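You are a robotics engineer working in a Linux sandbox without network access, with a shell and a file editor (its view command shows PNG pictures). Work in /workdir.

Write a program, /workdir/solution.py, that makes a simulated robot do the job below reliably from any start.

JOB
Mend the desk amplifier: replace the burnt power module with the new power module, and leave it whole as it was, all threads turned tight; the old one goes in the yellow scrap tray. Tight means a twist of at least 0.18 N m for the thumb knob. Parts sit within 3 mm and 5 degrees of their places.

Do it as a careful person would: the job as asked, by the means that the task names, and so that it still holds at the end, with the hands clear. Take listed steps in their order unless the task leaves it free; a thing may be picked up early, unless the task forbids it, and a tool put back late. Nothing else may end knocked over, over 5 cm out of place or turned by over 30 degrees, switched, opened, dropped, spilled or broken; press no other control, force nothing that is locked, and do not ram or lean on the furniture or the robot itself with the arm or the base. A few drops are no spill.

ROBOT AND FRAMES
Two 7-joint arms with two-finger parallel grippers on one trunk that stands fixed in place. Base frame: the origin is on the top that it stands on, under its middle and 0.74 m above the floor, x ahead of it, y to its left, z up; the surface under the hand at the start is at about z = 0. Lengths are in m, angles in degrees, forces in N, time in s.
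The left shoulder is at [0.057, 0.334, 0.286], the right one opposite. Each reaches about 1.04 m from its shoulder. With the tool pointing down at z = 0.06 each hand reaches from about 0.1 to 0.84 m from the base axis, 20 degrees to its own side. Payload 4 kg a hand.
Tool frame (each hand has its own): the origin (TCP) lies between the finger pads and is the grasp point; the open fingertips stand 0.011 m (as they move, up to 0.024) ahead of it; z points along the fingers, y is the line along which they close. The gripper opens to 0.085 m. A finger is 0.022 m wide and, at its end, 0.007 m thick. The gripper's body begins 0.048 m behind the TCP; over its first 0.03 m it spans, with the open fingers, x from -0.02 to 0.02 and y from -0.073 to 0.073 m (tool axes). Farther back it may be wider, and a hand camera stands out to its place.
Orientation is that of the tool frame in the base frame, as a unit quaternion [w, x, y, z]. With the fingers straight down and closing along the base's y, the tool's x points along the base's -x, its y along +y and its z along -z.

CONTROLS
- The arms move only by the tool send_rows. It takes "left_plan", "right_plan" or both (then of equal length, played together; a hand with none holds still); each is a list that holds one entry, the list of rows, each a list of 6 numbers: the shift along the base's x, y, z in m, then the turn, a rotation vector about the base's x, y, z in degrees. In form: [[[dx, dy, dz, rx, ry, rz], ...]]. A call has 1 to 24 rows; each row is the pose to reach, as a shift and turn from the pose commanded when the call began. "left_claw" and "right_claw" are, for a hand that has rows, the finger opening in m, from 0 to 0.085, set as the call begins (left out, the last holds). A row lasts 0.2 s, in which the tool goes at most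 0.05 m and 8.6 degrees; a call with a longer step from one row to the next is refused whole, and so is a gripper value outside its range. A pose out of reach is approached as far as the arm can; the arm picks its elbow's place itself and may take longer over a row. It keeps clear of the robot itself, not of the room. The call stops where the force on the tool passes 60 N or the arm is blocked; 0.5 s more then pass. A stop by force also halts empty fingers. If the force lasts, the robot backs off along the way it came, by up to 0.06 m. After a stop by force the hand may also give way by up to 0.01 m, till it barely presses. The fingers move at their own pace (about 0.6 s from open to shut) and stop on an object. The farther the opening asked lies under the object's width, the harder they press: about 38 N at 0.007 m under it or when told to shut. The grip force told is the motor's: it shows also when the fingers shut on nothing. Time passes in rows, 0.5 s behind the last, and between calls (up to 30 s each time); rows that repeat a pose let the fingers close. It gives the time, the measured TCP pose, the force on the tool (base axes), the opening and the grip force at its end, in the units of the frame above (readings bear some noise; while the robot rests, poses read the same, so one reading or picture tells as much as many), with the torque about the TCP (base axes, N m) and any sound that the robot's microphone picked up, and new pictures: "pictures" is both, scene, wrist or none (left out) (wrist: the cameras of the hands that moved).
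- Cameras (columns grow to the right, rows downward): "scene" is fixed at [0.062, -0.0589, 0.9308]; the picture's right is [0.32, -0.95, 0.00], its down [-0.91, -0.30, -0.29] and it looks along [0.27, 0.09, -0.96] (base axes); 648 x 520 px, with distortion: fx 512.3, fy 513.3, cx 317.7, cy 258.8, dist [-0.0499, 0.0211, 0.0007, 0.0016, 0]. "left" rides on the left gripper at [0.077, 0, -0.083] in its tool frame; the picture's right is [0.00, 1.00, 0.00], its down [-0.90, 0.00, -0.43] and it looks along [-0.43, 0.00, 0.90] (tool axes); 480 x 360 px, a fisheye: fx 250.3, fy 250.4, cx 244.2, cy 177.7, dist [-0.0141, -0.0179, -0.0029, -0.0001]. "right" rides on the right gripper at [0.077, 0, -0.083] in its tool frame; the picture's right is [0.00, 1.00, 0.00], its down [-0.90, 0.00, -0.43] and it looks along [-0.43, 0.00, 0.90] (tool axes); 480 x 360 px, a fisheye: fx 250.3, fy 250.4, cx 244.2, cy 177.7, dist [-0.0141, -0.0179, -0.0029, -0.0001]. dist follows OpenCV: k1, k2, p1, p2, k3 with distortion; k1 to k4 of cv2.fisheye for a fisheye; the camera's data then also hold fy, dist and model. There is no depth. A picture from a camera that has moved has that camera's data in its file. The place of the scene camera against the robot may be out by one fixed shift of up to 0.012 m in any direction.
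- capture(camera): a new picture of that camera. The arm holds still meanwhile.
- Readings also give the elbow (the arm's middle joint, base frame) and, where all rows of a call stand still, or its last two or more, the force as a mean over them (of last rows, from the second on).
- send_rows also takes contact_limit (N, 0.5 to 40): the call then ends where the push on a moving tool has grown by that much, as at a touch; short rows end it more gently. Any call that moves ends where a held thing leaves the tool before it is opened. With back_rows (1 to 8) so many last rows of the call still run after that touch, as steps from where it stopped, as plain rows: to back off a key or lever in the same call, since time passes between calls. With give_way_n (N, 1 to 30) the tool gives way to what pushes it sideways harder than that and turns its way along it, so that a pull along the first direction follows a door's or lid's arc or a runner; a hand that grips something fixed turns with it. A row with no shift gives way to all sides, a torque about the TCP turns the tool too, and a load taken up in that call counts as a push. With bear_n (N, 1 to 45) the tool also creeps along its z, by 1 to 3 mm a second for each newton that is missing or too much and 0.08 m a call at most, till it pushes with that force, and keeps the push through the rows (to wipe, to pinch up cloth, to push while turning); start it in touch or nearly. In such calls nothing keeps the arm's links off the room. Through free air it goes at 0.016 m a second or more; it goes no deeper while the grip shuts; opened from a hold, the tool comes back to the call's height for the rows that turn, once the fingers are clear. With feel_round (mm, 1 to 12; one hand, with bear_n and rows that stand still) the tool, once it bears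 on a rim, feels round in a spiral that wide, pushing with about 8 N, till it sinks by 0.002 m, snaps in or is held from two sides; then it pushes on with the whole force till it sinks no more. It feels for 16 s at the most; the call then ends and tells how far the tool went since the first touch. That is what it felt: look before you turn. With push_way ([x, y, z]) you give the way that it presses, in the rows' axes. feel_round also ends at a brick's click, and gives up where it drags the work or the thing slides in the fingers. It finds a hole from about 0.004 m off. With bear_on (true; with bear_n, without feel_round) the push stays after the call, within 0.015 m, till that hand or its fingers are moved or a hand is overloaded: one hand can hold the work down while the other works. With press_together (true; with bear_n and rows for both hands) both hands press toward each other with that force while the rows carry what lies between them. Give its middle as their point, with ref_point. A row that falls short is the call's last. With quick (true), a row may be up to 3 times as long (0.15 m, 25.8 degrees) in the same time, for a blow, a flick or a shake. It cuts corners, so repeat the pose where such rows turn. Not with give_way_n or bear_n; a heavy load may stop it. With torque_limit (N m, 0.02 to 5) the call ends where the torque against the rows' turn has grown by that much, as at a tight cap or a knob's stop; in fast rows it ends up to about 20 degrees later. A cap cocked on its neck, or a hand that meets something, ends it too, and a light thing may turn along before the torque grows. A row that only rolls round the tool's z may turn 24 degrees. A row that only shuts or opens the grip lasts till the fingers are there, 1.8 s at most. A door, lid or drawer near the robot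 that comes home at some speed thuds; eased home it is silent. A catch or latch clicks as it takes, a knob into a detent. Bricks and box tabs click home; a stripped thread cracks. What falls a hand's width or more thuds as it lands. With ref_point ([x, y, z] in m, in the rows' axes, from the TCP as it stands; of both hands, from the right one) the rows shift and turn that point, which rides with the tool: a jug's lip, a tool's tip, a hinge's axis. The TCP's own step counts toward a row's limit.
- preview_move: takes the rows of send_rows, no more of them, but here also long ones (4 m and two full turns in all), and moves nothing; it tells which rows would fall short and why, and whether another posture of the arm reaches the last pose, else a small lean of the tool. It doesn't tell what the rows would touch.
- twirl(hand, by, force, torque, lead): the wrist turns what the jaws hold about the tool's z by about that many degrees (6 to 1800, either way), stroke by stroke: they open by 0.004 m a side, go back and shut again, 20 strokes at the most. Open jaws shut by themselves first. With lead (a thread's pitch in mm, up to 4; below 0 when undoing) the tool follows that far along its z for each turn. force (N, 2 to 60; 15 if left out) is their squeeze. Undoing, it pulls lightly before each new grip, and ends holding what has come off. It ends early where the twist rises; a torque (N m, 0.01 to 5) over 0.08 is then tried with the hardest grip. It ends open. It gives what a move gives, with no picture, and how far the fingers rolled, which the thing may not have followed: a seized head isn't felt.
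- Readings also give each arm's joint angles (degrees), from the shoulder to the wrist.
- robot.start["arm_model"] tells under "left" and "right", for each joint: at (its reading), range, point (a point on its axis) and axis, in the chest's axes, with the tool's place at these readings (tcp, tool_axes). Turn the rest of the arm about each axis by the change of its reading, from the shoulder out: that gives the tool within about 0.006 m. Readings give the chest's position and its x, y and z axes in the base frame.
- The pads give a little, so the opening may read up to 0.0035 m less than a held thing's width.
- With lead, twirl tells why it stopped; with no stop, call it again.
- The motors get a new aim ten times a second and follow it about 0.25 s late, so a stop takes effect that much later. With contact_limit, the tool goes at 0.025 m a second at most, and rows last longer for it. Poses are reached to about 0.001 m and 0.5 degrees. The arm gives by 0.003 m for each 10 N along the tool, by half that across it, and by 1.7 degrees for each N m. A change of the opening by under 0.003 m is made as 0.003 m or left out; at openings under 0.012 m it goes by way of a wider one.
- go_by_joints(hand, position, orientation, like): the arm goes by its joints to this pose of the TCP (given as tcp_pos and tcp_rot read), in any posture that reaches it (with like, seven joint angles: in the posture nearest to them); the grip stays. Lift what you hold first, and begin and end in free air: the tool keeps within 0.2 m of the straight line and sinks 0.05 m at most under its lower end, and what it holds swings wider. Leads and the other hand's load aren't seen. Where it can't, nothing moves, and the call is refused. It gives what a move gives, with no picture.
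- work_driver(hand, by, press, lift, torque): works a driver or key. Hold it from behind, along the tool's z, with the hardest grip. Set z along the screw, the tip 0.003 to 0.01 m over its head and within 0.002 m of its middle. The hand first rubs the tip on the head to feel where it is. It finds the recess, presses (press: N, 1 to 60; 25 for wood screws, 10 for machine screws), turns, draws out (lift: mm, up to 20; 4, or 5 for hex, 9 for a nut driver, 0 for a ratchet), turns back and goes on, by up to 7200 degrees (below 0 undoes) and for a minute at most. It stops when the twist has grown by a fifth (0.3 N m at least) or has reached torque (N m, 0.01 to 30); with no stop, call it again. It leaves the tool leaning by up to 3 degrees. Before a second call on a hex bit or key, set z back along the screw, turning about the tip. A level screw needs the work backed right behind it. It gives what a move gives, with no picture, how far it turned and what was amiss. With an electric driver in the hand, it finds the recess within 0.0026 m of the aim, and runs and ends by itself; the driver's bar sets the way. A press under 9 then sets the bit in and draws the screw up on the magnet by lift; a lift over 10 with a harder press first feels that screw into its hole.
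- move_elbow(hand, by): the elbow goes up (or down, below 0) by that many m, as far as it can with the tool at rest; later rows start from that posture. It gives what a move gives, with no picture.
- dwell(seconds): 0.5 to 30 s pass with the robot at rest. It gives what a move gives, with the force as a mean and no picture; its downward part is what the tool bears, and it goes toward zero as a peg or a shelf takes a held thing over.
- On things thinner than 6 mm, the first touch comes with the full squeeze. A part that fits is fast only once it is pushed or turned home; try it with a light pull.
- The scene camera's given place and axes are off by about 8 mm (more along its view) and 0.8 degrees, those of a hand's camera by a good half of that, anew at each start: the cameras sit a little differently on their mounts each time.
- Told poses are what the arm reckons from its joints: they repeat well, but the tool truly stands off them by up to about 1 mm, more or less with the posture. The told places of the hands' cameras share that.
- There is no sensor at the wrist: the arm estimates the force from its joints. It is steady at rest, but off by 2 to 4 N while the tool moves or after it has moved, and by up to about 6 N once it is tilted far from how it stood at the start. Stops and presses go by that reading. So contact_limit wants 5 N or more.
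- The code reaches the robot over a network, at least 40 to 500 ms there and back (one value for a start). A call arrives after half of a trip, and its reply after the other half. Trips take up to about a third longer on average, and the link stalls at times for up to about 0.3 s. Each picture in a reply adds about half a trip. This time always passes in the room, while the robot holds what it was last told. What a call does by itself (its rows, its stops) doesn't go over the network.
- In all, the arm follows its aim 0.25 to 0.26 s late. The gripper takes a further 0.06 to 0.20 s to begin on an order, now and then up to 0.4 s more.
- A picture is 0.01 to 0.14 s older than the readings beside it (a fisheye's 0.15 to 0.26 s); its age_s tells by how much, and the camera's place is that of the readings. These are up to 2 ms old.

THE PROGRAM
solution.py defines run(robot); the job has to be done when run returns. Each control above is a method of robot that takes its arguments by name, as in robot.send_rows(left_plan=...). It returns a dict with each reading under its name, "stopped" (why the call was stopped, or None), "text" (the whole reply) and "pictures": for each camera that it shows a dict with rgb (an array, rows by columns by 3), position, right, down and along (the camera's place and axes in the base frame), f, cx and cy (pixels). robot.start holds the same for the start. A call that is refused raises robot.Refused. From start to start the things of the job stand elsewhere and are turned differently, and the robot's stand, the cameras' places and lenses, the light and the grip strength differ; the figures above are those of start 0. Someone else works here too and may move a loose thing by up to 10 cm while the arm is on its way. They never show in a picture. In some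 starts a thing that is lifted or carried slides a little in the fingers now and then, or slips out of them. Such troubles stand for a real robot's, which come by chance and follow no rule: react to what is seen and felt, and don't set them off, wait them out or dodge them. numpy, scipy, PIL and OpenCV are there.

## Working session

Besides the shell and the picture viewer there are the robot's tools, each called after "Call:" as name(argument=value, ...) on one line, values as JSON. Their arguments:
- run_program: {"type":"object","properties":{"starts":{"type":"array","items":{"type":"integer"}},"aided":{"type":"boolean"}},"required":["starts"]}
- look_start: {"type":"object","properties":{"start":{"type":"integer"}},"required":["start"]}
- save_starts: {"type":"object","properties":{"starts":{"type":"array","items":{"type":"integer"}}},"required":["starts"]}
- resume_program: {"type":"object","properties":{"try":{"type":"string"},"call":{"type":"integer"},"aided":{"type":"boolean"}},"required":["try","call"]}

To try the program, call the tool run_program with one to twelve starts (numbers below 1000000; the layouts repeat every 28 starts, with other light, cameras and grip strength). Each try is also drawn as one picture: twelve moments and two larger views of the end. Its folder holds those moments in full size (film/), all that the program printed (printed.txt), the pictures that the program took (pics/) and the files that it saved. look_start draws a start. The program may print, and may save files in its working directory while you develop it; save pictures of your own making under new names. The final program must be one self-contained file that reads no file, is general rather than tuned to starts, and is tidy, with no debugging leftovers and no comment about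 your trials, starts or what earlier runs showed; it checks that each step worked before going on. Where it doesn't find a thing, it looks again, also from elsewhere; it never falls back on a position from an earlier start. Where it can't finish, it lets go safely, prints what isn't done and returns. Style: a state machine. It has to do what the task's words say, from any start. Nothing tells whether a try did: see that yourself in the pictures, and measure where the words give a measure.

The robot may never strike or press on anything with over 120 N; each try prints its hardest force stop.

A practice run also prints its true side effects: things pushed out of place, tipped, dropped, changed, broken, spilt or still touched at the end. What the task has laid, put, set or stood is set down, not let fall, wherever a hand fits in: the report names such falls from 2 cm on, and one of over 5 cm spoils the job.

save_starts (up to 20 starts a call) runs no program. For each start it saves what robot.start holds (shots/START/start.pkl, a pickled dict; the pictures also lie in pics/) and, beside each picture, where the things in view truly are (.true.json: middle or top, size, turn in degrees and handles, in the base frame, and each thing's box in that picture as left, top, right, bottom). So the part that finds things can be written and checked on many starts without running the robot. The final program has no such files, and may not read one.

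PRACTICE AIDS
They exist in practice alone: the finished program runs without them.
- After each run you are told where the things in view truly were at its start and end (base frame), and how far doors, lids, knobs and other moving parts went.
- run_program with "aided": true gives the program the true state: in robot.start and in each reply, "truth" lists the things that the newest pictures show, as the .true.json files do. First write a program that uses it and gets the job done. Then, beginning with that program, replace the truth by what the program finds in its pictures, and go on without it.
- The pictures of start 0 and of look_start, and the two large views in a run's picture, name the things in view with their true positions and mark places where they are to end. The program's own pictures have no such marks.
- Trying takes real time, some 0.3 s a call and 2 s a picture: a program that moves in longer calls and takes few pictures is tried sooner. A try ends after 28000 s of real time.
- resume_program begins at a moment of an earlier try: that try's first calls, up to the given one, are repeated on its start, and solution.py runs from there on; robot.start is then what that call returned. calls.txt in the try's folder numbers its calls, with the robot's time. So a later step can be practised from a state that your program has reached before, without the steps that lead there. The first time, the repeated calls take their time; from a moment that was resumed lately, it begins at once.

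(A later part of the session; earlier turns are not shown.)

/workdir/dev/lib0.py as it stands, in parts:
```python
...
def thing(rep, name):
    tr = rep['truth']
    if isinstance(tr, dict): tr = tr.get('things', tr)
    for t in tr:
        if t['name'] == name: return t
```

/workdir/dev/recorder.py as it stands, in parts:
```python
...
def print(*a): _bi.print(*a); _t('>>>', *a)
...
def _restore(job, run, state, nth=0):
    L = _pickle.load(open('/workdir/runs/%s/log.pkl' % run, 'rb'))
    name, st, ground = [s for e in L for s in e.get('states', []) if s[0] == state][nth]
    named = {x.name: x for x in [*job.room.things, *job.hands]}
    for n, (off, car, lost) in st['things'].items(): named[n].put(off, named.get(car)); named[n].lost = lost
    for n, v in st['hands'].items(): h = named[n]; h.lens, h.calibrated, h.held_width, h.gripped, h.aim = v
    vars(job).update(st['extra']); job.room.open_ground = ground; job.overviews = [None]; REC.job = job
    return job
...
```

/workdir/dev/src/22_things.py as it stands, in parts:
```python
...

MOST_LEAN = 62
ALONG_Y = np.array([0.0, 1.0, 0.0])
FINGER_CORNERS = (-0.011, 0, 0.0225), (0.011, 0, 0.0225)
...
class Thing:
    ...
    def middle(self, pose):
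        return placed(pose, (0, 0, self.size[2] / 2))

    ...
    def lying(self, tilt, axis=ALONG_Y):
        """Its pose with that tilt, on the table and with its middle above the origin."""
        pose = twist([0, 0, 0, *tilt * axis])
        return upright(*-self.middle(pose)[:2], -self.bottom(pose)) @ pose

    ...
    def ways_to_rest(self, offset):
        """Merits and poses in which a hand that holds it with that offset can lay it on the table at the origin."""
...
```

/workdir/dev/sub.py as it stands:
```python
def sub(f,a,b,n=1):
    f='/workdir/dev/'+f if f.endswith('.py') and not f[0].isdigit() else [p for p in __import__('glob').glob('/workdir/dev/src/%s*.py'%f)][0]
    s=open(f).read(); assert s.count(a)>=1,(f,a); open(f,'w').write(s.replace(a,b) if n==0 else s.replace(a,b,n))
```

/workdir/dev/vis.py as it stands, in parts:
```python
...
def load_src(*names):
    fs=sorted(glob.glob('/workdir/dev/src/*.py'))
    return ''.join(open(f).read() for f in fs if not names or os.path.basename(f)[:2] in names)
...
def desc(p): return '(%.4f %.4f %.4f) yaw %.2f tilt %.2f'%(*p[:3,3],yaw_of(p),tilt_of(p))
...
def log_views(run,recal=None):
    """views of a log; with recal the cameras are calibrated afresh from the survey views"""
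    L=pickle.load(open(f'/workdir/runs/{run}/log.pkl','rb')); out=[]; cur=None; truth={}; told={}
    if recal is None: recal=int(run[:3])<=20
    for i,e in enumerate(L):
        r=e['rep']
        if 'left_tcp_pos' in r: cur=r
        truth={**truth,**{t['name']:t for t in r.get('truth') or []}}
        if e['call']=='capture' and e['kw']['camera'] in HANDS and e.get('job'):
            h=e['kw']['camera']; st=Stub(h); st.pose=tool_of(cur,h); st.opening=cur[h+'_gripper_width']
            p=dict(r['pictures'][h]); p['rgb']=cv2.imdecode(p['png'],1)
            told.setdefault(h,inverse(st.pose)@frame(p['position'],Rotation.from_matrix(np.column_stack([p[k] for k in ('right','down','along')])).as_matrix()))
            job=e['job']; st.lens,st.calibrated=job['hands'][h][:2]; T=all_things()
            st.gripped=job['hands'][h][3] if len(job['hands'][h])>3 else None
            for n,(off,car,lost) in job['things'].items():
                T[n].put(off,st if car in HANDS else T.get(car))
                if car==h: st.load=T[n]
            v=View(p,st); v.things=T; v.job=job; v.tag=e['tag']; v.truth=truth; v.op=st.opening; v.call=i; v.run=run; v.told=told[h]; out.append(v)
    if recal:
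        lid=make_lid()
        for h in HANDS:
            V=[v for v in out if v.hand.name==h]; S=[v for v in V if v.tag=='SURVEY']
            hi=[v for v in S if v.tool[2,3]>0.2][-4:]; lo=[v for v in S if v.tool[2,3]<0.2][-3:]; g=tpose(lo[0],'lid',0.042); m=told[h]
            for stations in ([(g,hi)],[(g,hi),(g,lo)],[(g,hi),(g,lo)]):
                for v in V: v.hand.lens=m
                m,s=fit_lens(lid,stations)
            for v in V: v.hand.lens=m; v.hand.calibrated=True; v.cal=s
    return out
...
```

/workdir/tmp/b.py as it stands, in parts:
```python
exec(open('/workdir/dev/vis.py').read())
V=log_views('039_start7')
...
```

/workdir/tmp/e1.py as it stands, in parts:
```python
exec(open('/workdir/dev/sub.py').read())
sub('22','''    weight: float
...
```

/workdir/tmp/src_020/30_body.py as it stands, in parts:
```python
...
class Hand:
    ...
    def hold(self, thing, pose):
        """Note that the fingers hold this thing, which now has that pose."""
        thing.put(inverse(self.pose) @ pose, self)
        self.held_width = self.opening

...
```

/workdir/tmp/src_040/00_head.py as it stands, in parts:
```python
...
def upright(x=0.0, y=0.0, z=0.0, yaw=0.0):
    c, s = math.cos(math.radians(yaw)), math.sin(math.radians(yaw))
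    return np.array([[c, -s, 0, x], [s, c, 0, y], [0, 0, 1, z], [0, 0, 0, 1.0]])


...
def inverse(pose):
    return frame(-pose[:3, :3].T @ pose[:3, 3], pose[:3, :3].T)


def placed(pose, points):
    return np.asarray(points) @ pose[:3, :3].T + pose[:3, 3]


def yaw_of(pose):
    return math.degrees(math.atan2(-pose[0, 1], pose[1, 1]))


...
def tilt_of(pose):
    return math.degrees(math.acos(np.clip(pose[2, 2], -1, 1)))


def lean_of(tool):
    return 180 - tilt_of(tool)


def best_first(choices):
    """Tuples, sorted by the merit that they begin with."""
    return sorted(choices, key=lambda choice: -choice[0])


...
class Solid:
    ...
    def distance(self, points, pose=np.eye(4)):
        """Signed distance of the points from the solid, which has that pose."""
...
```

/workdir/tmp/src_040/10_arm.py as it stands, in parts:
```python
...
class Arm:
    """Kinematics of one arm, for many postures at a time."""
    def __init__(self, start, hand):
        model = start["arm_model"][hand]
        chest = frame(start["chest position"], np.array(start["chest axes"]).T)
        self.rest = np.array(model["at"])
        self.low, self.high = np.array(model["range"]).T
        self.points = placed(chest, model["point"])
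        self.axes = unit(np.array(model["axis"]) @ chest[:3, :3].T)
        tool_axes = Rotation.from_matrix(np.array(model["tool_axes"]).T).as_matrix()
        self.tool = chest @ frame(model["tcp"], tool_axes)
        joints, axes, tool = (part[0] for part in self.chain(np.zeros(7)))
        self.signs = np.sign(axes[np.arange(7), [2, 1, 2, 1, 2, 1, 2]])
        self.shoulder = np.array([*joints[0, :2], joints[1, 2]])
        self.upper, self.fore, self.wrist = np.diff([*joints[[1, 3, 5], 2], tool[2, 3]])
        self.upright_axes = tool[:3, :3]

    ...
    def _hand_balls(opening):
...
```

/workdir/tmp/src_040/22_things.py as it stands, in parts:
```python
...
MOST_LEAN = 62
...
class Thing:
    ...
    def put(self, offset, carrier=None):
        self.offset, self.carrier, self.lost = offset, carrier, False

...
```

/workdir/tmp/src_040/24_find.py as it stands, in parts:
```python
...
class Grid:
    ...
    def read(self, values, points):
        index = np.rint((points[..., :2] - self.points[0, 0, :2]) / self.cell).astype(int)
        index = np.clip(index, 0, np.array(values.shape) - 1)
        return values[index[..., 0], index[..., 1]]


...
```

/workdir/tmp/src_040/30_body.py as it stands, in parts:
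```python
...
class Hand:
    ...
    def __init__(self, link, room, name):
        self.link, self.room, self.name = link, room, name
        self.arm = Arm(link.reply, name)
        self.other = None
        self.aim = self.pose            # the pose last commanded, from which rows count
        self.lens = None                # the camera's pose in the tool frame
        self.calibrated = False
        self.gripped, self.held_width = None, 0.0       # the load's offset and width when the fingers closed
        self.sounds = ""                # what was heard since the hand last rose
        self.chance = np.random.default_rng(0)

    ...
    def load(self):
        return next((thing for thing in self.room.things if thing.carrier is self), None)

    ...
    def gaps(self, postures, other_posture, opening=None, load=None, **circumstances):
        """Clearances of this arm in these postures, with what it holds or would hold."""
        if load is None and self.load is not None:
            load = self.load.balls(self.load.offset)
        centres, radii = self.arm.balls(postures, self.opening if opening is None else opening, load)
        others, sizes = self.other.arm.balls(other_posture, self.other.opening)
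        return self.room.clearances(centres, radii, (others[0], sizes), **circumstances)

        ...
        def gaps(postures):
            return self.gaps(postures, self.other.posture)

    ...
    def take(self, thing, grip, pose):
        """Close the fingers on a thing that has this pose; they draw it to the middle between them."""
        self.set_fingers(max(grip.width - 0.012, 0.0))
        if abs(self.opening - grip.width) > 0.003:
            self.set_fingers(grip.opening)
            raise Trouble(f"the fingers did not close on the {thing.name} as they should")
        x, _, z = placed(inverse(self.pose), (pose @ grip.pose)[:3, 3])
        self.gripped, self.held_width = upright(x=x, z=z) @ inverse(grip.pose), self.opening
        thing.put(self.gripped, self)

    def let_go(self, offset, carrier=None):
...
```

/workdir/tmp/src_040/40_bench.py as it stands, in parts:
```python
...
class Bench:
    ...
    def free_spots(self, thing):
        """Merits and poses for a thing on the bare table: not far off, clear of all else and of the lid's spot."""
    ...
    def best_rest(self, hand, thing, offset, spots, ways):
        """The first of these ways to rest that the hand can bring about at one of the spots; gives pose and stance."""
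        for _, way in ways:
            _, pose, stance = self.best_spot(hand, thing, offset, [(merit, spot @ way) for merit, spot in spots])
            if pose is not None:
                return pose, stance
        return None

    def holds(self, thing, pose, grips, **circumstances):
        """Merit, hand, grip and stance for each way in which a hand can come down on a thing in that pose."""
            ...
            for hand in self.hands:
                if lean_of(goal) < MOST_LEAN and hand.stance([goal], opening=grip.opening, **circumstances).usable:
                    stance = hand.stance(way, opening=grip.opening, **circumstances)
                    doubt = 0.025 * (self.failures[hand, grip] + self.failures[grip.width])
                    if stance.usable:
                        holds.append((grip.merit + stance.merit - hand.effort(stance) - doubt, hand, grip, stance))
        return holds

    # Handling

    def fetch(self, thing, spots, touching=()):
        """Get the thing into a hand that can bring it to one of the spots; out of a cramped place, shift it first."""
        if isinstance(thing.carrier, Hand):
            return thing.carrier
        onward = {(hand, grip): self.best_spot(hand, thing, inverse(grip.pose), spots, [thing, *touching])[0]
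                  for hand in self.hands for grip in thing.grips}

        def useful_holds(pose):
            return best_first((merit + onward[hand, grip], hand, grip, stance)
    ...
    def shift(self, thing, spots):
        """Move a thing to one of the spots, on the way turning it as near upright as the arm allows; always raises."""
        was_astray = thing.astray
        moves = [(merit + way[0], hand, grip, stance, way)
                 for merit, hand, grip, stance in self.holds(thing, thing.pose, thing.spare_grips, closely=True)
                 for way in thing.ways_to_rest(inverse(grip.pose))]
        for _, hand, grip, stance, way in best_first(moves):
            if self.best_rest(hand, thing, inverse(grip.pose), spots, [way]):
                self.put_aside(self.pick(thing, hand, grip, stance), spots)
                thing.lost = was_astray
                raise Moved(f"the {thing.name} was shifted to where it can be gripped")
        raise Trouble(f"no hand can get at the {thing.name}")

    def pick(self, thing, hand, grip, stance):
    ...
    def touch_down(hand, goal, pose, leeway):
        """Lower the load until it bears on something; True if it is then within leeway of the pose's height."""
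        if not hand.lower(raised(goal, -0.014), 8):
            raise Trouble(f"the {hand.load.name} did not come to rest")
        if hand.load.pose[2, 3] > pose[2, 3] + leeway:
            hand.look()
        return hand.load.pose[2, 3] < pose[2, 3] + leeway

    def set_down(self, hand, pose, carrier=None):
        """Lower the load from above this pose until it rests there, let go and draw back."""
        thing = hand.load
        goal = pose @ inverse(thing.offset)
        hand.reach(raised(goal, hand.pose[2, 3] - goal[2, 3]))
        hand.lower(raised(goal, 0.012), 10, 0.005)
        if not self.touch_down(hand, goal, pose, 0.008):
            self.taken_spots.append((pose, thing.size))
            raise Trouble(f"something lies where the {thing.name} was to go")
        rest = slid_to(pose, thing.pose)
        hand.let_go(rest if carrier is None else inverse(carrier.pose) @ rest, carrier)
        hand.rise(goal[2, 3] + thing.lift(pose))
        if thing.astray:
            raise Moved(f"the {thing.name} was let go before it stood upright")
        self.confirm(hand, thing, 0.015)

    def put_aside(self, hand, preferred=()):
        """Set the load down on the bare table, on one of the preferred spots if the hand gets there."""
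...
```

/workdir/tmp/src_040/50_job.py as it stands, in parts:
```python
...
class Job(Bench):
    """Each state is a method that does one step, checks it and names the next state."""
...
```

```bash
cd /workdir && cat > dev/state.py <<'EOF'
exec(open('/workdir/dev/vis.py').read()); exec(load_src('26','30','40','50'))
import time
def job_at(run,call):
    """a Job as it stood at the last look before that call"""
    L=pickle.load(open('/workdir/runs/%s/log.pkl'%run,'rb'))
    class R:
        class Refused(Exception): pass
    R.start=dict(L[0]['rep']); 
    for e in L[:call+1]:
        if 'left_tcp_pos' in e['rep']: R.start.update({k:v for k,v in e['rep'].items() if k!='arm_model' and k!='pictures'})
    job=Job(R); st=[e['job'] for e in L[:call+1] if e.get('job')][-1]
    named={x.name:x for x in [*job.room.things,*job.hands]}
    for n,(off,car,lost) in st['things'].items(): named[n].put(off,named.get(car)); named[n].lost=lost
    for n,v in st['hands'].items(): h=named[n]; h.lens,h.calibrated,h.held_width,h.gripped,h.aim=v
    job.room.open_ground=[s[2] for e in L[:call+1] for s in e.get('states',[]) if s[2] is not None][-1]; job.overviews=[None]
    return job
EOF
cat > tmp/g4.py <<'EOF'
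exec(open('/workdir/dev/state.py').read())
job=job_at('041_start13',395); th=job.new
print([(t.name,desc(t.pose),t.lost) for t in job.room.things])
for tilt in (103,-103,180):
    way=th.lying(tilt); G=[]
    for g in th.spare_grips:
        if lean_of(way@g.pose)<MOST_LEAN:
            w=th.ways_to_rest(inverse(g.pose))
            if w and tilt_of(w[0][1])<abs(tilt)-40: G.append((g.merit+w[0][0],g,w[0][1]))
    G=best_first(G); print(tilt,len(G))
    pose=upright(0.176,-0.156,0,yaw_of(th.pose))@way
    th.put(upright(0.3,-0.25)@way)
    for m,g,w in G:
        tool=way@g.pose
        balls=Arm._hand_balls(g.opening); c=placed(tool,balls[:,:3]); own=min((p.distance(c,way)-balls[:,3]).min() for p in th.parts); floor=(c[:,2]-balls[:,3]).min()
        if min(own,floor)>0.001: print('  m %.3f w%.0f lean %.0f -> tilt %.0f lean %.0f'%(m,g.width*1e3,lean_of(tool),tilt_of(w),lean_of(w@inverse(inverse(g.pose)))),'dir',tool[:3,2].round(2),'own %.4f floor %.4f'%(own,floor))
EOF
python3 tmp/g4.py
```

```text
[('amplifier', '(0.2372 -0.0294 0.0000) yaw -123.54 tilt 0.00', False), ('scrap tray', '(0.2503 0.1951 0.0000) yaw 90.02 tilt 0.00', False), ('lid', '(0.3592 -0.2368 0.0000) yaw 30.37 tilt 0.00', False), ('new module', '(0.1846 -0.1410 0.1179) yaw -120.00 tilt 103.11', False), ('burnt module', '(0.2504 0.1949 0.0040) yaw 45.25 tilt 0.00', False), ('thumb knob', '(0.3244 0.0576 0.0000) yaw -110.27 tilt 0.00', False)]
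103 48
  m -0.052 w26 lean 58 -> tilt 0 lean 45 dir [-0.85  0.   -0.53] own 0.0049 floor 0.0020
  m -0.067 w26 lean 43 -> tilt 0 lean 60 dir [-0.68  0.   -0.73] own 0.0049 floor 0.0047
  m -0.067 w26 lean 43 -> tilt 0 lean 60 dir [-0.68 -0.   -0.73] own 0.0049 floor 0.0047
  m -0.102 w54 lean 58 -> tilt 0 lean 45 dir [-0.85  0.   -0.53] own 0.0055 floor 0.0070
  m -0.112 w26 lean 28 -> tilt 15 lean 60 dir [-0.47  0.   -0.88] own 0.0044 floor 0.0079
  m -0.112 w26 lean 28 -> tilt 15 lean 60 dir [-0.47 -0.   -0.88] own 0.0044 floor 0.0079
  m -0.117 w54 lean 43 -> tilt 0 lean 60 dir [-0.68  0.   -0.73] own 0.0053 floor 0.0101
  m -0.117 w54 lean 43 -> tilt 0 lean 60 dir [-0.68 -0.   -0.73] own 0.0053 floor 0.0101
  m -0.125 w54 lean 58 -> tilt 15 lean 30 dir [-0.85  0.   -0.53] own 0.0050 floor 0.0129
  m -0.132 w54 lean 58 -> tilt 15 lean 30 dir [-0.85  0.   -0.53] own 0.0052 floor 0.0189
  m -0.140 w54 lean 43 -> tilt 15 lean 45 dir [-0.68  0.   -0.73] own 0.0052 floor 0.0149
  m -0.140 w54 lean 43 -> tilt 15 lean 45 dir [-0.68 -0.   -0.73] own 0.0052 floor 0.0149
  m -0.155 w54 lean 28 -> tilt 15 lean 60 dir [-0.47  0.   -0.88] own 0.0056 floor 0.0168
  m -0.155 w54 lean 28 -> tilt 15 lean 60 dir [-0.47 -0.   -0.88] own 0.0056 floor 0.0168
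  m -0.157 w26 lean 13 -> tilt 30 lean 60 dir [-0.22  0.   -0.97] own 0.0037 floor 0.0113
  m -0.157 w26 lean 13 -> tilt 30 lean 60 dir [-0.22 -0.   -0.97] own 0.0037 floor 0.0113
  m -0.162 w54 lean 28 -> tilt 15 lean 60 dir [-0.47  0.   -0.88] own 0.0051 floor 0.0135
  m -0.162 w54 lean 28 -> tilt 15 lean 60 dir [-0.47 -0.   -0.88] own 0.0051 floor 0.0135
  m -0.177 w54 lean 43 -> tilt 30 lean 30 dir [-0.68  0.   -0.73] own 0.0050 floor 0.0196
  m -0.177 w54 lean 43 -> tilt 30 lean 30 dir [-0.68 -0.   -0.73] own 0.0050 floor 0.0196
  m -0.192 w54 lean 28 -> tilt 30 lean 45 dir [-0.47  0.   -0.88] own 0.0050 floor 0.0201
  m -0.192 w54 lean 28 -> tilt 30 lean 45 dir [-0.47 -0.   -0.88] own 0.0050 floor 0.0201
  m -0.200 w54 lean 13 -> tilt 30 lean 60 dir [-0.22  0.   -0.97] own 0.0062 floor 0.0187
  m -0.200 w54 lean 13 -> tilt 30 lean 60 dir [-0.22 -0.   -0.97] own 0.0062 floor 0.0187
  m -0.207 w54 lean 13 -> tilt 30 lean 60 dir [-0.22  0.   -0.97] own 0.0050 floor 0.0171
  m -0.207 w54 lean 13 -> tilt 30 lean 60 dir [-0.22  0.   -0.97] own 0.0050 floor 0.0203
  m -0.207 w54 lean 13 -> tilt 30 lean 60 dir [-0.22 -0.   -0.97] own 0.0050 floor 0.0203
  m -0.207 w54 lean 13 -> tilt 30 lean 60 dir [-0.22 -0.   -0.97] own 0.0050 floor 0.0171
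-103 48
  m -0.052 w26 lean 58 -> tilt 0 lean 45 dir [ 0.85  0.   -0.53] own 0.0049 floor 0.0020
  m -0.067 w26 lean 43 -> tilt 0 lean 60 dir [ 0.68  0.   -0.73] own 0.0049 floor 0.0047
  m -0.067 w26 lean 43 -> tilt 0 lean 60 dir [ 0.68  0.   -0.73] own 0.0049 floor 0.0047
  m -0.102 w54 lean 58 -> tilt 0 lean 45 dir [ 0.85  0.   -0.53] own 0.0055 floor 0.0070
  m -0.112 w26 lean 28 -> tilt 15 lean 60 dir [ 0.47  0.   -0.88] own 0.0044 floor 0.0079
  m -0.112 w26 lean 28 -> tilt 15 lean 60 dir [ 0.47  0.   -0.88] own 0.0044 floor 0.0079
  m -0.117 w54 lean 43 -> tilt 0 lean 60 dir [ 0.68  0.   -0.73] own 0.0053 floor 0.0101
  m -0.117 w54 lean 43 -> tilt 0 lean 60 dir [ 0.68  0.   -0.73] own 0.0053 floor 0.0101
  m -0.125 w54 lean 58 -> tilt 15 lean 30 dir [ 0.85  0.   -0.53] own 0.0050 floor 0.0129
  m -0.132 w54 lean 58 -> tilt 15 lean 30 dir [ 0.85  0.   -0.53] own 0.0052 floor 0.0189
  m -0.140 w54 lean 43 -> tilt 15 lean 45 dir [ 0.68  0.   -0.73] own 0.0052 floor 0.0149
  m -0.140 w54 lean 43 -> tilt 15 lean 45 dir [ 0.68  0.   -0.73] own 0.0052 floor 0.0149
  m -0.155 w54 lean 28 -> tilt 15 lean 60 dir [ 0.47  0.   -0.88] own 0.0056 floor 0.0168
  m -0.155 w54 lean 28 -> tilt 15 lean 60 dir [ 0.47  0.   -0.88] own 0.0056 floor 0.0168
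  m -0.157 w26 lean 13 -> tilt 30 lean 60 dir [ 0.22  0.   -0.97] own 0.0037 floor 0.0113
  m -0.157 w26 lean 13 -> tilt 30 lean 60 dir [ 0.22  0.   -0.97] own 0.0037 floor 0.0113
  m -0.162 w54 lean 28 -> tilt 15 lean 60 dir [ 0.47  0.   -0.88] own 0.0051 floor 0.0135
  m -0.162 w54 lean 28 -> tilt 15 lean 60 dir [ 0.47  0.   -0.88] own 0.0051 floor 0.0135
  m -0.177 w54 lean 43 -> tilt 30 lean 30 dir [ 0.68  0.   -0.73] own 0.0050 floor 0.0196
  m -0.177 w54 lean 43 -> tilt 30 lean 30 dir [ 0.68  0.   -0.73] own 0.0050 floor 0.0196
  m -0.192 w54 lean 28 -> tilt 30 lean 45 dir [ 0.47  0.   -0.88] own 0.0050 floor 0.0201
  m -0.192 w54 lean 28 -> tilt 30 lean 45 dir [ 0.47  0.   -0.88] own 0.0050 floor 0.0201
  m -0.200 w54 lean 13 -> tilt 30 lean 60 dir [ 0.22  0.   -0.97] own 0.0062 floor 0.0187
  m -0.200 w54 lean 13 -> tilt 30 lean 60 dir [ 0.22  0.   -0.97] own 0.0062 floor 0.0187
  m -0.207 w54 lean 13 -> tilt 30 lean 60 dir [ 0.22  0.   -0.97] own 0.0050 floor 0.0203
  m -0.207 w54 lean 13 -> tilt 30 lean 60 dir [ 0.22  0.   -0.97] own 0.0050 floor 0.0171
  m -0.207 w54 lean 13 -> tilt 30 lean 60 dir [ 0.22  0.   -0.97] own 0.0050 floor 0.0171
  m -0.207 w54 lean 13 -> tilt 30 lean 60 dir [ 0.22  0.   -0.97] own 0.0050 floor 0.0203
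180 96
  m -0.376 w54 lean 60 -> tilt 103 lean 17 dir [-0.87  0.   -0.5 ] own 0.0053 floor 0.0171
  m -0.376 w54 lean 60 -> tilt 103 lean 17 dir [ 0.87  0.   -0.5 ] own 0.0053 floor 0.0171
  m -0.383 w54 lean 60 -> tilt 103 lean 17 dir [-0.87  0.   -0.5 ] own 0.0050 floor 0.0110
  m -0.383 w54 lean 60 -> tilt 103 lean 17 dir [-0.87  0.   -0.5 ] own 0.0052 floor 0.0232
  m -0.383 w54 lean 60 -> tilt 103 lean 17 dir [ 0.87  0.   -0.5 ] own 0.0050 floor 0.0110
  m -0.383 w54 lean 60 -> tilt 103 lean 17 dir [ 0.87  0.   -0.5 ] own 0.0052 floor 0.0232
  m -0.391 w54 lean 45 -> tilt 103 lean 32 dir [-0.71  0.   -0.71] own 0.0050 floor 0.0190
  m -0.391 w54 lean 45 -> tilt 103 lean 32 dir [ 0.71  0.   -0.71] own 0.0050 floor 0.0190
  m -0.391 w54 lean 45 -> tilt 103 lean 32 dir [ 0.71  0.   -0.71] own 0.0050 floor 0.0190
  m -0.391 w54 lean 45 -> tilt 103 lean 32 dir [-0.71 -0.   -0.71] own 0.0050 floor 0.0190
  m -0.398 w54 lean 45 -> tilt 103 lean 32 dir [-0.71  0.   -0.71] own 0.0051 floor 0.0140
  m -0.398 w54 lean 45 -> tilt 103 lean 32 dir [-0.71  0.   -0.71] own 0.0054 floor 0.0239
  m -0.398 w54 lean 45 -> tilt 103 lean 32 dir [ 0.71  0.   -0.71] own 0.0054 floor 0.0239
  m -0.398 w54 lean 45 -> tilt 103 lean 32 dir [ 0.71  0.   -0.71] own 0.0051 floor 0.0140
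  m -0.398 w54 lean 45 -> tilt 103 lean 32 dir [ 0.71  0.   -0.71] own 0.0051 floor 0.0140
  m -0.398 w54 lean 45 -> tilt 103 lean 32 dir [ 0.71  0.   -0.71] own 0.0054 floor 0.0239
  m -0.398 w54 lean 45 -> tilt 103 lean 32 dir [-0.71 -0.   -0.71] own 0.0054 floor 0.0239
  m -0.398 w54 lean 45 -> tilt 103 lean 32 dir [-0.71 -0.   -0.71] own 0.0051 floor 0.0140
  m -0.406 w54 lean 30 -> tilt 103 lean 47 dir [-0.5   0.   -0.87] own 0.0050 floor 0.0210
  m -0.406 w54 lean 30 -> tilt 103 lean 47 dir [ 0.5   0.   -0.87] own 0.0050 floor 0.0210
  m -0.406 w54 lean 30 -> tilt 103 lean 47 dir [ 0.5   0.   -0.87] own 0.0050 floor 0.0210
  m -0.406 w54 lean 30 -> tilt 103 lean 47 dir [-0.5  -0.   -0.87] own 0.0050 floor 0.0210
  m -0.413 w54 lean 30 -> tilt 103 lean 47 dir [-0.5   0.   -0.87] own 0.0052 floor 0.0175
  m -0.413 w54 lean 30 -> tilt 103 lean 47 dir [-0.5   0.   -0.87] own 0.0056 floor 0.0245
  m -0.413 w54 lean 30 -> tilt 103 lean 47 dir [ 0.5   0.   -0.87] own 0.0056 floor 0.0245
  m -0.413 w54 lean 30 -> tilt 103 lean 47 dir [ 0.5   0.   -0.87] own 0.0052 floor 0.0175
  m -0.413 w54 lean 30 -> tilt 103 lean 47 dir [ 0.5   0.   -0.87] own 0.0052 floor 0.0175
  m -0.413 w54 lean 30 -> tilt 103 lean 47 dir [ 0.5   0.   -0.87] own 0.0056 floor 0.0245
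  m -0.413 w54 lean 30 -> tilt 103 lean 47 dir [-0.5  -0.   -0.87] own 0.0056 floor 0.0245
  m -0.413 w54 lean 30 -> tilt 103 lean 47 dir [-0.5  -0.   -0.87] own 0.0052 floor 0.0175
  m -0.421 w54 lean 15 -> tilt 103 lean 62 dir [-0.26  0.   -0.97] own 0.0052 floor 0.0229
  m -0.421 w54 lean 15 -> tilt 103 lean 62 dir [ 0.26  0.   -0.97] own 0.0052 floor 0.0229
  m -0.421 w54 lean 15 -> tilt 103 lean 62 dir [ 0.26  0.   -0.97] own 0.0052 floor 0.0229
  m -0.421 w54 lean 15 -> tilt 103 lean 62 dir [-0.26 -0.   -0.97] own 0.0052 floor 0.0229
  m -0.428 w54 lean 15 -> tilt 103 lean 62 dir [-0.26  0.   -0.97] own 0.0050 floor 0.0211
  m -0.428 w54 lean 15 -> tilt 103 lean 62 dir [-0.26  0.   -0.97] own 0.0057 floor 0.0247
  m -0.428 w54 lean 15 -> tilt 103 lean 62 dir [ 0.26  0.   -0.97] own 0.0057 floor 0.0247
  m -0.428 w54 lean 15 -> tilt 103 lean 62 dir [ 0.26  0.   -0.97] own 0.0050 floor 0.0211
  m -0.428 w54 lean 15 -> tilt 103 lean 62 dir [ 0.26  0.   -0.97] own 0.0050 floor 0.0211
  m -0.428 w54 lean 15 -> tilt 103 lean 62 dir [ 0.26  0.   -0.97] own 0.0057 floor 0.0247
  m -0.428 w54 lean 15 -> tilt 103 lean 62 dir [-0.26 -0.   -0.97] own 0.0057 floor 0.0247
  m -0.428 w54 lean 15 -> tilt 103 lean 62 dir [-0.26 -0.   -0.97] own 0.0050 floor 0.0211
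```

```bash
cd /workdir && cat > tmp/e2.py <<'EOF'
exec(open('/workdir/dev/sub.py').read())
sub('40','''    # Handling

''','''    def with_outlook(self, thing, way, spots):
        """The spots, with more merit for those from which a thing laid down that way can be turned further upright."""
        grips = [grip for grip in thing.spare_grips if lean_of(way @ grip.pose) < MOST_LEAN
                 and any(tilt_of(next_way) < tilt_of(way) - 40 for _, next_way in thing.ways_to_rest(inverse(grip.pose)))]
        return [(merit + 0.2 * any(self.holds(thing, spot @ way, [grip], closely=True) for grip in grips), spot)
                for merit, spot in spots]

    # Handling

''')
sub('40','''                self.put_aside(self.pick(thing, hand, grip, stance), spots)
''','''                spots = self.with_outlook(thing, way[1], spots)
                self.put_aside(self.pick(thing, hand, grip, stance), spots)
''')
sub('40','''        """Lower the load from above this pose until it rests there, let go and draw back."""
''','''        """Lower the load from above this pose until it rests there, let go and draw back.

        If it bears too early at one spot after another, it hangs lower in the fingers than was thought.
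        """
''')
sub('40','''        if not self.touch_down(hand, goal, pose, 0.008):
            self.taken_spots.append((pose, thing.size))
''','''        if not self.touch_down(hand, goal, pose, 0.008 * (1 + hand.early_landings)):
            hand.early_landings += 1
            self.taken_spots.append((pose, thing.size))
''')
sub('30','''        self.sounds = ""                # what''','''        self.early_landings = 0         # how often this load has borne on something higher than expected
        self.sounds = ""                # what''')
sub('30','''        thing.put(self.gripped, self)
''','''        self.early_landings = 0
        thing.put(self.gripped, self)
''')
EOF
python3 tmp/e2.py; awk 'length>120' dev/src/*.py
cat > tmp/g4.py <<'EOF'
exec(open('/workdir/dev/state.py').read())
job=job_at('041_start13',387); th=job.new
print([(t.name,desc(t.pose),t.lost) for t in job.room.things])
spots=job.free_spots(th)
for tilt in (103,):
    t=time.time(); way=th.lying(tilt); S=job.with_outlook(th,way,spots); print(time.time()-t)
    for (m,p),(m2,_) in zip(spots,S): print('(%.2f %.2f) %4.0f %.3f %s'%(*p[:2,3],yaw_of(p),m,'OK' if m2>m else '-'),end=' | ')
EOF
python3 tmp/g4.py; wc -l tmp/c?.txt
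```

```text
                 and any(tilt_of(next_way) < tilt_of(way) - 40 for _, next_way in thing.ways_to_rest(inverse(grip.pose)))]
[('amplifier', '(0.2372 -0.0294 0.0000) yaw -123.54 tilt 0.00', False), ('scrap tray', '(0.2503 0.1951 0.0000) yaw 90.02 tilt 0.00', False), ('lid', '(0.3592 -0.2368 0.0000) yaw 30.37 tilt 0.00', False), ('new module', '(0.1845 -0.1414 0.0228) yaw -120.10 tilt 103.00', False), ('burnt module', '(0.2504 0.1949 0.0040) yaw 45.25 tilt 0.00', False), ('thumb knob', '(0.3244 0.0576 0.0000) yaw -110.27 tilt 0.00', False)]
9.478577136993408
(0.14 0.06)  150 0.046 OK | (0.14 0.06) -120 0.046 OK | (0.14 0.06)  -30 0.046 OK | (0.14 0.06)   60 0.046 OK | (0.37 -0.07)  150 0.046 OK | (0.37 -0.07) -120 0.046 OK | (0.37 -0.07)  -30 0.046 OK | (0.37 -0.07)   60 0.046 OK | (0.18 -0.16)   60 0.045 OK | (0.18 -0.16)  150 0.045 OK | (0.18 -0.16) -120 0.045 OK | (0.18 -0.16)  -30 0.045 OK | (0.14 -0.13)   60 0.045 - | (0.14 -0.13)  150 0.045 OK | (0.14 -0.13) -120 0.045 OK | (0.14 -0.13)  -30 0.045 OK | (0.21 -0.18)   60 0.042 - | (0.21 -0.18)  150 0.042 OK | (0.21 -0.18) -120 0.042 OK | (0.21 -0.18)  -30 0.042 OK | (0.10 -0.11)   60 0.041 OK | (0.10 -0.11)  150 0.041 OK | (0.10 -0.11) -120 0.041 OK | (0.10 -0.11)  -30 0.041 OK | (0.15 0.10)   60 0.041 OK | (0.15 0.10)  150 0.041 OK | (0.15 0.10) -120 0.041 OK | (0.15 0.10)  -30 0.041 OK | (0.14 -0.17)    0 0.038 OK | (0.14 -0.17)   90 0.038 - | (0.14 -0.17)  180 0.038 OK | (0.14 -0.17)  -90 0.038 - | (0.18 -0.19)    0 0.037 - | (0.18 -0.19)   90 0.037 OK | (0.18 -0.19)  180 0.037 - | (0.18 -0.19)  -90 0.037 OK | (0.12 0.10)    0 0.036 OK | (0.12 0.10)   90 0.036 OK | (0.12 0.10)  180 0.036 OK | (0.12 0.10)  -90 0.036 OK | (0.34 -0.11)  120 0.036 OK | (0.34 -0.11) -150 0.036 OK | (0.34 -0.11)  -60 0.036 OK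 | (0.34 -0.11)   30 0.036 OK | (0.10 -0.14)    0 0.036 OK | (0.10 -0.14)   90 0.036 OK | (0.10 -0.14)  180 0.036 OK | (0.10 -0.14)  -90 0.036 OK |   43 tmp/c1.txt
  37 tmp/c2.txt
  80 total
```

```bash
cd /workdir && cat > tmp/g4.py <<'EOF'
exec(open('/workdir/dev/state.py').read())
job=job_at('041_start13',385); th=job.new
job.new.put(upright(0.176,-0.156,0,-120)@th.lying(103))
print([(t.name,desc(t.pose),t.lost) for t in job.room.things])
spots=job.free_spots(th)
moves = [(merit + way[0], hand, grip, stance, way)
         for merit, hand, grip, stance in job.holds(th, th.pose, th.spare_grips, closely=True)
         for way in th.ways_to_rest(inverse(grip.pose))]
for m,hand,grip,stance,way in best_first(moves)[:14]:
    r=job.best_rest(hand, th, inverse(grip.pose), spots, [way])
    print('%.3f'%m,hand.name,'w%.0f lean %.0f'%(grip.width*1e3,lean_of(th.pose@grip.pose)),'stance %.3f gap %.3f'%(stance.merit,stance.gap),'-> tilt %.0f lean %.0f'%(tilt_of(way[1]),lean_of(way[1]@grip.pose)),r and desc(r[0]))
EOF
python3 tmp/g4.py; top -bn1 | head -12
```

```text
[('amplifier', '(0.2372 -0.0294 0.0000) yaw -123.54 tilt 0.00', False), ('scrap tray', '(0.2503 0.1951 0.0000) yaw 90.02 tilt 0.00', False), ('lid', '(0.3592 -0.2368 0.0000) yaw 30.37 tilt 0.00', False), ('new module', '(0.1845 -0.1412 0.0228) yaw -120.00 tilt 103.00', False), ('burnt module', '(0.2504 0.1949 0.0040) yaw 45.25 tilt 0.00', False), ('thumb knob', '(0.3244 0.0576 0.0000) yaw -110.27 tilt 0.00', False)]
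-0.039 left w26 lean 13 stance 0.121 gap 0.007 -> tilt 30 lean 60 None
-0.044 left w54 lean 13 stance 0.159 gap 0.011 -> tilt 30 lean 60 None
-0.048 left w54 lean 13 stance 0.161 gap 0.010 -> tilt 30 lean 60 None
-0.062 left w54 lean 13 stance 0.159 gap 0.011 -> tilt 30 lean 60 None
-0.062 left w54 lean 13 stance 0.148 gap 0.010 -> tilt 30 lean 60 None
-0.066 left w54 lean 13 stance 0.161 gap 0.010 -> tilt 30 lean 60 None
-0.080 left w54 lean 13 stance 0.147 gap 0.010 -> tilt 30 lean 60 None
-0.200 left w54 lean 2 stance 0.164 gap 0.010 -> tilt 103 lean 2 (0.1548 0.0515 0.0228) yaw 150.00 tilt 103.00
-0.207 left w54 lean 2 stance 0.164 gap 0.010 -> tilt 103 lean 2 (0.1548 0.0515 0.0228) yaw 150.00 tilt 103.00
-0.207 left w54 lean 2 stance 0.164 gap 0.010 -> tilt 103 lean 2 (0.1125 -0.0932 0.0228) yaw -120.00 tilt 103.00
-0.211 left w26 lean 13 stance 0.121 gap 0.007 -> tilt 103 lean 13 (0.1211 -0.1440 0.0228) yaw 180.00 tilt 103.00
-0.216 left w54 lean 13 stance 0.159 gap 0.011 -> tilt 103 lean 13 (0.3828 -0.0805 0.0228) yaw 150.00 tilt 103.00
-0.218 left w54 lean 17 stance 0.164 gap 0.010 -> tilt 103 lean 17 (0.1211 -0.1440 0.0228) yaw 180.00 tilt 103.00
-0.218 left w54 lean 2 stance 0.164 gap 0.010 -> tilt 103 lean 2 (0.3532 -0.0635 0.0228) yaw -30.00 tilt 103.00
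top - 07:09:33 up 14:40,  0 users,  load average: 2.45, 1.89, 1.39
Tasks: 81 total, 3 running, 78 sleep, 0 d-sleep, 0 stopped, 0 zombie
%Cpu(s): 97.7 us,  2.3 sy,  0.0 ni,  0.0 id,  0.0 wa,  0.0 hi,  0.0 si,  0.0 st 
MiB Mem :   3984.7 total,   1804.1 free,   1981.3 used,    434.9 buff/cache     
MiB Swap:      0.0 total,      0.0 free,      0.0 used.   2003.4 avail Mem 

  PID USER      PR  NI    VIRT    RES    SHR S  %CPU  %MEM     TIME+ COMMAND
11136 agent     20   0 1253012 950008  49064 R 100.0  23.3   8:34.47 python3.13
11139 agent     20   0 1103004 799408  49088 R  96.1  19.6   8:31.73 python3.13
    1 root      10 -10   67248  14616  10132 S   0.0   0.4   3:00.58 process_a+
    2 root      20   0       0      0      0 S   0.0   0.0   0:00.00 kthreadd
    3 root      20   0       0      0      0 S   0.0   0.0   0:00.00 pool_work+
```

```bash
cd /workdir && cat > tmp/e3.py <<'EOF'
s=open('/workdir/dev/src/40_bench.py').read()
a=s.index('    def with_outlook('); b=s.index('    # Handling')
s=s[:a]+'''    def with_outlook(self, thing, way, spots):
        """The spots, rated also by how well a thing that is laid down that way can then be turned further upright."""
        def rights_it(grip):
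            return any(tilt_of(pose) < tilt_of(way) - 40 and lean_of(pose @ grip.pose) < EASY_LEAN
                       for _, pose in thing.ways_to_rest(inverse(grip.pose)))

        def outlook(spot):
            return max([-0.2, *(hold[0] for hold in self.holds(thing, spot @ way, grips, closely=True))])

        grips = [grip for grip in thing.spare_grips if lean_of(way @ grip.pose) < EASY_LEAN and rights_it(grip)]
        return [(merit + outlook(spot), spot) for merit, spot in spots]

'''+s[b:]
open('/workdir/dev/src/40_bench.py','w').write(s)
exec(open('/workdir/dev/sub.py').read())
sub('22','MOST_LEAN = 62\n','MOST_LEAN, EASY_LEAN = 62, 50\n')
EOF
python3 tmp/e3.py; awk 'length>120' dev/src/*.py
cat > tmp/g4.py <<'EOF'
exec(open('/workdir/dev/state.py').read())
def chain(job,th,pose):
    th.put(pose); out=[]; t=time.time()
    for step in range(6):
        if tilt_of(th.pose)<46: break
        spots=job.free_spots(th)
        moves = [(merit + way[0], hand, grip, stance, way)
                 for merit, hand, grip, stance in job.holds(th, th.pose, th.spare_grips, closely=True)
                 for way in th.ways_to_rest(inverse(grip.pose))]
        for m,hand,grip,stance,way in best_first(moves):
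            if job.best_rest(hand, th, inverse(grip.pose), spots, [way]):
                spots=job.with_outlook(th,way[1],spots)
                th.put(inverse(grip.pose),hand); r=job.best_rest(hand,th,th.offset,spots,th.ways_to_rest(th.offset)); th.put(r[0])
                out.append('%s w%.0f -> (%.2f %.2f) y%.0f t%.0f'%(hand.name[0],grip.width*1e3,*th.middle(r[0])[:2],yaw_of(r[0]),tilt_of(r[0]))); break
        else: out.append('STUCK'); break
    print('(%.2f %.2f) y%.0f t%.0f'%(*th.middle(pose)[:2],yaw_of(pose),tilt_of(pose)),out,'%.0fs'%(time.time()-t),flush=True)
job=job_at('041_start13',385); th=job.new
for tilt in (103,180): chain(job,th,upright(0.176,-0.156,0,-120)@th.lying(tilt))
EOF
python3 tmp/g4.py; wc -l tmp/c?.txt
```

```text
(0.18 -0.16) y-120 t103 ['l w54 -> (0.14 -0.17) y180 t103', 'l w26 -> (0.14 -0.17) y180 t30'] 78s
(0.18 -0.16) y-120 t180 ['r w54 -> (0.15 0.10) y150 t103', 'r w26 -> (0.21 -0.18) y-30 t15'] 77s
   54 tmp/c1.txt
   48 tmp/c2.txt
  102 total
```

```bash
cd /workdir && grep -v "track\|  load\|contact" runs/041_start16/trace.txt | cut -c1-230 | grep -n -B6 -A8 "blocked" | head -60; cat > tmp/g5.py <<'EOF'
exec(open('/workdir/dev/state.py').read())
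L=pickle.load(open('/workdir/runs/041_start16/log.pkl','rb'))
job=job_at('041_start16',323); h=job.hands[1]
for i in range(320,333):
    e=L[i]; r=e['rep']
    if e['call']=='go_by_joints' and 'right_joint angles' in r:
        hh=[x for x in job.hands if x.name==e['kw']['hand']][0]
        q=np.array(r[hh.name+'_joint angles'])
        print(i,hh.name,'to',np.round(e['kw']['like'],0),'at',q,r[hh.name+'_tcp_pos'],'elbow',r[hh.name+'_elbow'],r['stopped'],r[hh.name+'_force'])
        print('     gaps',hh.gaps(q[None],np.array(r[hh.other.name+'_joint angles']))[0].round(3), 'other',r[hh.other.name+'_joint angles'])
    else: print(i,e['call'])
EOF
python3 tmp/g5.py
```

```text
57-[310 1122s]   fallen lid 4 agree 0.73 [ 0.378 -0.301  0.013] tilt 0 bottom 0.0000 ('err', array([-0.8,  0. ,  0. ]), 'tilt', 0)
58-[310 1122s] ===== LID_ON
59-[310 1122s]   pick lid left (0.3782 -0.3010 0.0000) y-29.9 t0.0 err(-0.7 -0.4 0.0) 0 tilt 0 grip (0.0000 0.0000 0.0325) y90.0 t0.0 lean 0 w52 gap 0.029
60-   [321 1150s send_rows]  stopped in row 5 (left hand): the held thing left the tool; the commanded pose is now the measured one
61->>> While trying to put the lid back on: the lid slipped out of the fingers.
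62-[322 1151s]   search lid
63:   [325 1159s go_by_joints]  stopped (right hand): the arm was blocked; the commanded pose is now the measured one
64:>>> While trying to put the lid back on: the right arm stopped on its way: stopped (right hand): the arm was blocked; the commanded pose is now the measured one.
65-[325 1159s]   search lid
66:   [326 1160s go_by_joints]  stopped (right hand): the arm was blocked; the commanded pose is now the measured one
67:>>> While trying to put the lid back on: the right arm stopped on its way: stopped (right hand): the arm was blocked; the commanded pose is now the measured one.
68-[326 1160s]   search lid
69:   [327 1162s go_by_joints]  stopped (right hand): the arm was blocked; the commanded pose is now the measured one
70:>>> While trying to put the lid back on: the right arm stopped on its way: stopped (right hand): the arm was blocked; the commanded pose is now the measured one.
71-[327 1162s]   search lid
72:   [328 1163s go_by_joints]  stopped (right hand): the arm was blocked; the commanded pose is now the measured one
73:>>> While trying to put the lid back on: the right arm stopped on its way: stopped (right hand): the arm was blocked; the commanded pose is now the measured one.
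74-[328 1163s]   search lid
75-   [329 1167s go_by_joints]  
76-[336 1183s]   fallen lid 4 agree 0.75 [ 0.378 -0.3    0.013] tilt 0 bottom 0.0000 ('err', array([-0. , -0.7,  0. ]), 'tilt', 0)
77-[347 1234s]   fallen lid 4 agree 0.72 [ 0.377 -0.3    0.013] tilt 0 bottom 0.0000 ('err', array([-1. , -1.1,  0. ]), 'tilt', 0)
78-[347 1234s] ===== LID_ON
79-[347 1234s]   pick lid left (0.3770 -0.3001 0.0000) y-28.2 t0.0 err(-0.3 -1.4 0.0) 1 tilt 0 grip (0.0000 0.0000 0.0325) y-90.0 t0.0 lean 0 w52 gap 0.029
80-   [360 1264s go_by_joints]  stopped (left hand): the held thing left the tool; the commanded pose is now the measured one
81->>> While trying to put the lid back on: the lid slipped out of the fingers.
320 send_rows
321 send_rows
322 send_rows
323 left to [33. 22.  1. 46. -1. 80. 58.] at [32.7 21.9  0.7 45.5 -0.5 80.3 57.4] [0.5761, 0.0008, 0.5358] elbow [0.195, 0.25, 0.676] None [-0.8, -1.5, 0.1]
     gaps [0.128 0.377 0.063 0.496 0.235] other [1.2, -25.1, -0.2, 70.2, -0.5, 69.7, 123.3]
324 left to [  2. -25.   0.  70.   0.  70.  58.] at [  2.8 -25.1   0.1  70.2   0.8  69.8  57.1] [0.3843, 0.3173, 0.7583] elbow [-0.1179, 0.344, 0.6671] None [0.1, -1.3, -0.3]
     gaps [0.036 0.679 0.063 0.546 0.266] other [1.2, -25.1, -0.2, 70.2, -0.5, 69.7, 123.3]
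325 right to [ 44.  25.  58. 106. -24.  62. 126.] at [  8.9 -12.5  18.5  79.4 -11.3  73.3 102.2] [0.4618, -0.355, 0.5874] elbow [-0.0269, -0.3491, 0.697] stopped (right hand): the arm was blocked; the commanded pose is now the measured one [0.3, -0.5, -0.6]
     gaps [ 0.715 -0.003  0.063  0.528  0.284] other [2.8, -25.1, 0.1, 70.2, 0.8, 69.9, 57.0]
326 right to [ 51.  22.  63. 105. -22.  66. 111.] at [ 10.9  -9.6  20.8  81.9 -12.9  72.5 103.7] [0.475, -0.347, 0.5506] elbow [-0.006, -0.349, 0.7009] stopped (right hand): the arm was blocked; the commanded pose is now the measured one [2.2, -0.1, 0.5]
     gaps [ 0.71  -0.003  0.063  0.492  0.247] other [2.8, -25.1, 0.1, 70.1, 0.8, 69.9, 57.1]
327 right to [ 42.  21.  54. 106. -19.  62. 112.] at [ 11.   -7.4  21.5  83.2 -14.   72.  104.7] [0.4839, -0.3443, 0.5271] elbow [0.01, -0.3462, 0.7029] stopped (right hand): the arm was blocked; the commanded pose is now the measured one [1.1, -0.4, 1.0]
     gaps [ 0.708 -0.002  0.063  0.469  0.229] other [2.8, -25.1, 0.1, 70.1, 0.8, 69.9, 57.1]
328 right to [ 69.  30.  90. 120. -33.  65. 127.] at [ 11.   -4.9  22.1  86.  -15.3  71.3 106.3] [0.4885, -0.3393, 0.4905] elbow [0.0281, -0.342, 0.705] stopped (right hand): the arm was blocked; the commanded pose is now the measured one [0.1, -0.4, 0.2]
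     gaps [ 0.704 -0.002  0.063  0.433  0.218] other [2.8, -25.1, 0.1, 70.1, 0.8, 69.9, 57.1]
329 right to [ 69.  30.  90. 120. -33.  65. 127.] at [ 68.1  26.5  86.  119.6 -30.2  61.9 122.8] [0.3784, -0.2998, 0.1998] elbow [0.143, -0.1549, 0.6599] None [0.8, 1.1, 0.7]
     gaps [0.535 0.083 0.063 0.153 0.094] other [2.8, -25.1, 0.1, 70.1, 0.8, 69.9, 57.1]
330 capture
331 right to [ 69.  30.  90. 120. -33.  65.  37.] at [ 68.   27.6  87.1 119.5 -31.3  62.9  34.5] [0.3786, -0.2999, 0.1999] elbow [0.146, -0.1479, 0.656] None [0.6, 0.4, 1.7]
     gaps [0.528 0.079 0.063 0.153 0.109] other [2.8, -25.1, 0.1, 70.1, 0.8, 69.9, 57.1]
332 capture
```

```bash
cd /workdir && cat > tmp/g5.py <<'EOF'
exec(open('/workdir/dev/state.py').read())
L=pickle.load(open('/workdir/runs/041_start16/log.pkl','rb'))
job=job_at('041_start16',323); h=job.hands[1]; o=np.array(L[324]['rep']['left_joint angles'])
for i in (325,326):
    a=np.array(L[i-1]['rep']['right_joint angles']); b=np.array(L[i]['kw']['like']); q=np.array(L[i]['rep']['right_joint angles'])
    Q=np.linspace(a,b,13); print(i,h.gaps(Q,o)[:,1].round(3)); print(h.arm.chain(Q)[2][:,:3,3].round(3).tolist())
    c,r=h.arm.balls(q[None],0.07); g=0.45+c[0,:,1]-r; k=np.argsort(g)[:3]; print('nearest balls',k,g[k],c[0,k],r[k]); print(L[i]['rep']['text'][:900])
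EOF
python3 tmp/g5.py
```

```text
325 [0.041 0.032 0.027 0.026 0.027 0.028 0.032 0.038 0.045 0.054 0.063 0.069 0.07 ]
[[0.385, -0.318, 0.759], [0.424, -0.326, 0.711], [0.457, -0.33, 0.659], [0.483, -0.33, 0.605], [0.502, -0.328, 0.551], [0.514, -0.324, 0.497], [0.52, -0.319, 0.445], [0.519, -0.315, 0.395], [0.513, -0.311, 0.349], [0.503, -0.309, 0.306], [0.49, -0.309, 0.268], [0.474, -0.311, 0.235], [0.456, -0.314, 0.206]]
nearest balls [15 22 14] [-0.0025  0.0132  0.0161] [[ 0.2595 -0.3975  0.8173]
 [ 0.3934 -0.4098  0.6646]
 [ 0.2079 -0.3889  0.7956]] [0.055 0.027 0.045]
clock: 1159.0
left_tcp_pos: [0.3844, 0.3172, 0.7583]
left_tcp_rot: [-0.251, 0.732, -0.42, 0.475]
left_force: [-0.6, -1.1, -0.3]
left_ft_torque: [0.15, -0.38, 0.11]
left_gripper_width: 0.0396
left_gripper_force: 0.1
left_joint angles: [2.8, -25.1, 0.1, 70.2, 0.8, 69.9, 57.0]
left_elbow: [-0.1179, 0.344, 0.6671]
right_tcp_pos: [0.4618, -0.355, 0.5874]
right_tcp_rot: [0.203, 0.647, 0.673, 0.295]
right_force: [0.3, -0.5, -0.6]
right_ft_torque: [0.32, 0.0, -0.08]
right_gripper_width: 0.0437
right_gripper_force: 0.0
right_joint angles: [8.9, -12.5, 18.5, 79.4, -11.3, 73.3, 102.2]
right_elbow: [-0.0269, -0.3491, 0.697]
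the right forearm leant on something, up to 27 N
chest position: [0.0001, -0.0001, 0.2857]
chest axes: [[1.0, 0.0, 0.0001], [0.0, 1.0, -0.0002], [-0.0001, 0.0002, 1.0]]
stops so far: 1
stopped (right hand): the arm was blocked; the commanded pose is now the measured one
326 [-0.003 -0.004 -0.003  0.001  0.008  0.016  0.026  0.037  0.049  0.061  0.074  0.082  0.087]
[[0.462, -0.355, 0.587], [0.476, -0.351, 0.551], [0.486, -0.346, 0.515], [0.493, -0.339, 0.48], [0.497, -0.332, 0.445], [0.498, -0.325, 0.412], [0.496, -0.318, 0.38], [0.491, -0.312, 0.35], [0.484, -0.307, 0.322], [0.476, -0.302, 0.296], [0.466, -0.299, 0.273], [0.455, -0.297, 0.252], [0.443, -0.296, 0.234]]
nearest balls [15 14 22] [-0.0028  0.0161  0.0182] [[ 0.2909 -0.3978  0.7936]
 [ 0.2376 -0.3889  0.7769]
 [ 0.4138 -0.4048  0.6315]] [0.055 0.045 0.027]
clock: 1160.4
left_tcp_pos: [0.3843, 0.3175, 0.7584]
left_tcp_rot: [-0.251, 0.732, -0.42, 0.475]
left_force: [0.4, -0.7, -0.4]
left_ft_torque: [0.1, -0.37, 0.0]
left_gripper_width: 0.0396
left_gripper_force: 0.0
left_joint angles: [2.8, -25.1, 0.1, 70.1, 0.8, 69.9, 57.1]
left_elbow: [-0.1179, 0.344, 0.6671]
right_tcp_pos: [0.475, -0.347, 0.5506]
right_tcp_rot: [0.17, 0.65, 0.686, 0.279]
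right_force: [2.2, -0.1, 0.5]
right_ft_torque: [0.35, 0.42, 0.04]
right_gripper_width: 0.0437
right_gripper_force: 0.1
right_joint angles: [10.9, -9.6, 20.8, 81.9, -12.9, 72.5, 103.7]
right_elbow: [-0.006, -0.349, 0.7009]
the right forearm leant on something, up to 27 N
chest position: [0.0001, -0.0, 0.2857]
chest axes: [[1.0, 0.0, 0.0], [0.0, 1.0, -0.0002], [0.0, 0.0002, 1.0]]
stops so far: 2
stopped (right hand): the arm was blocked; the commanded pose is now the measured one
```

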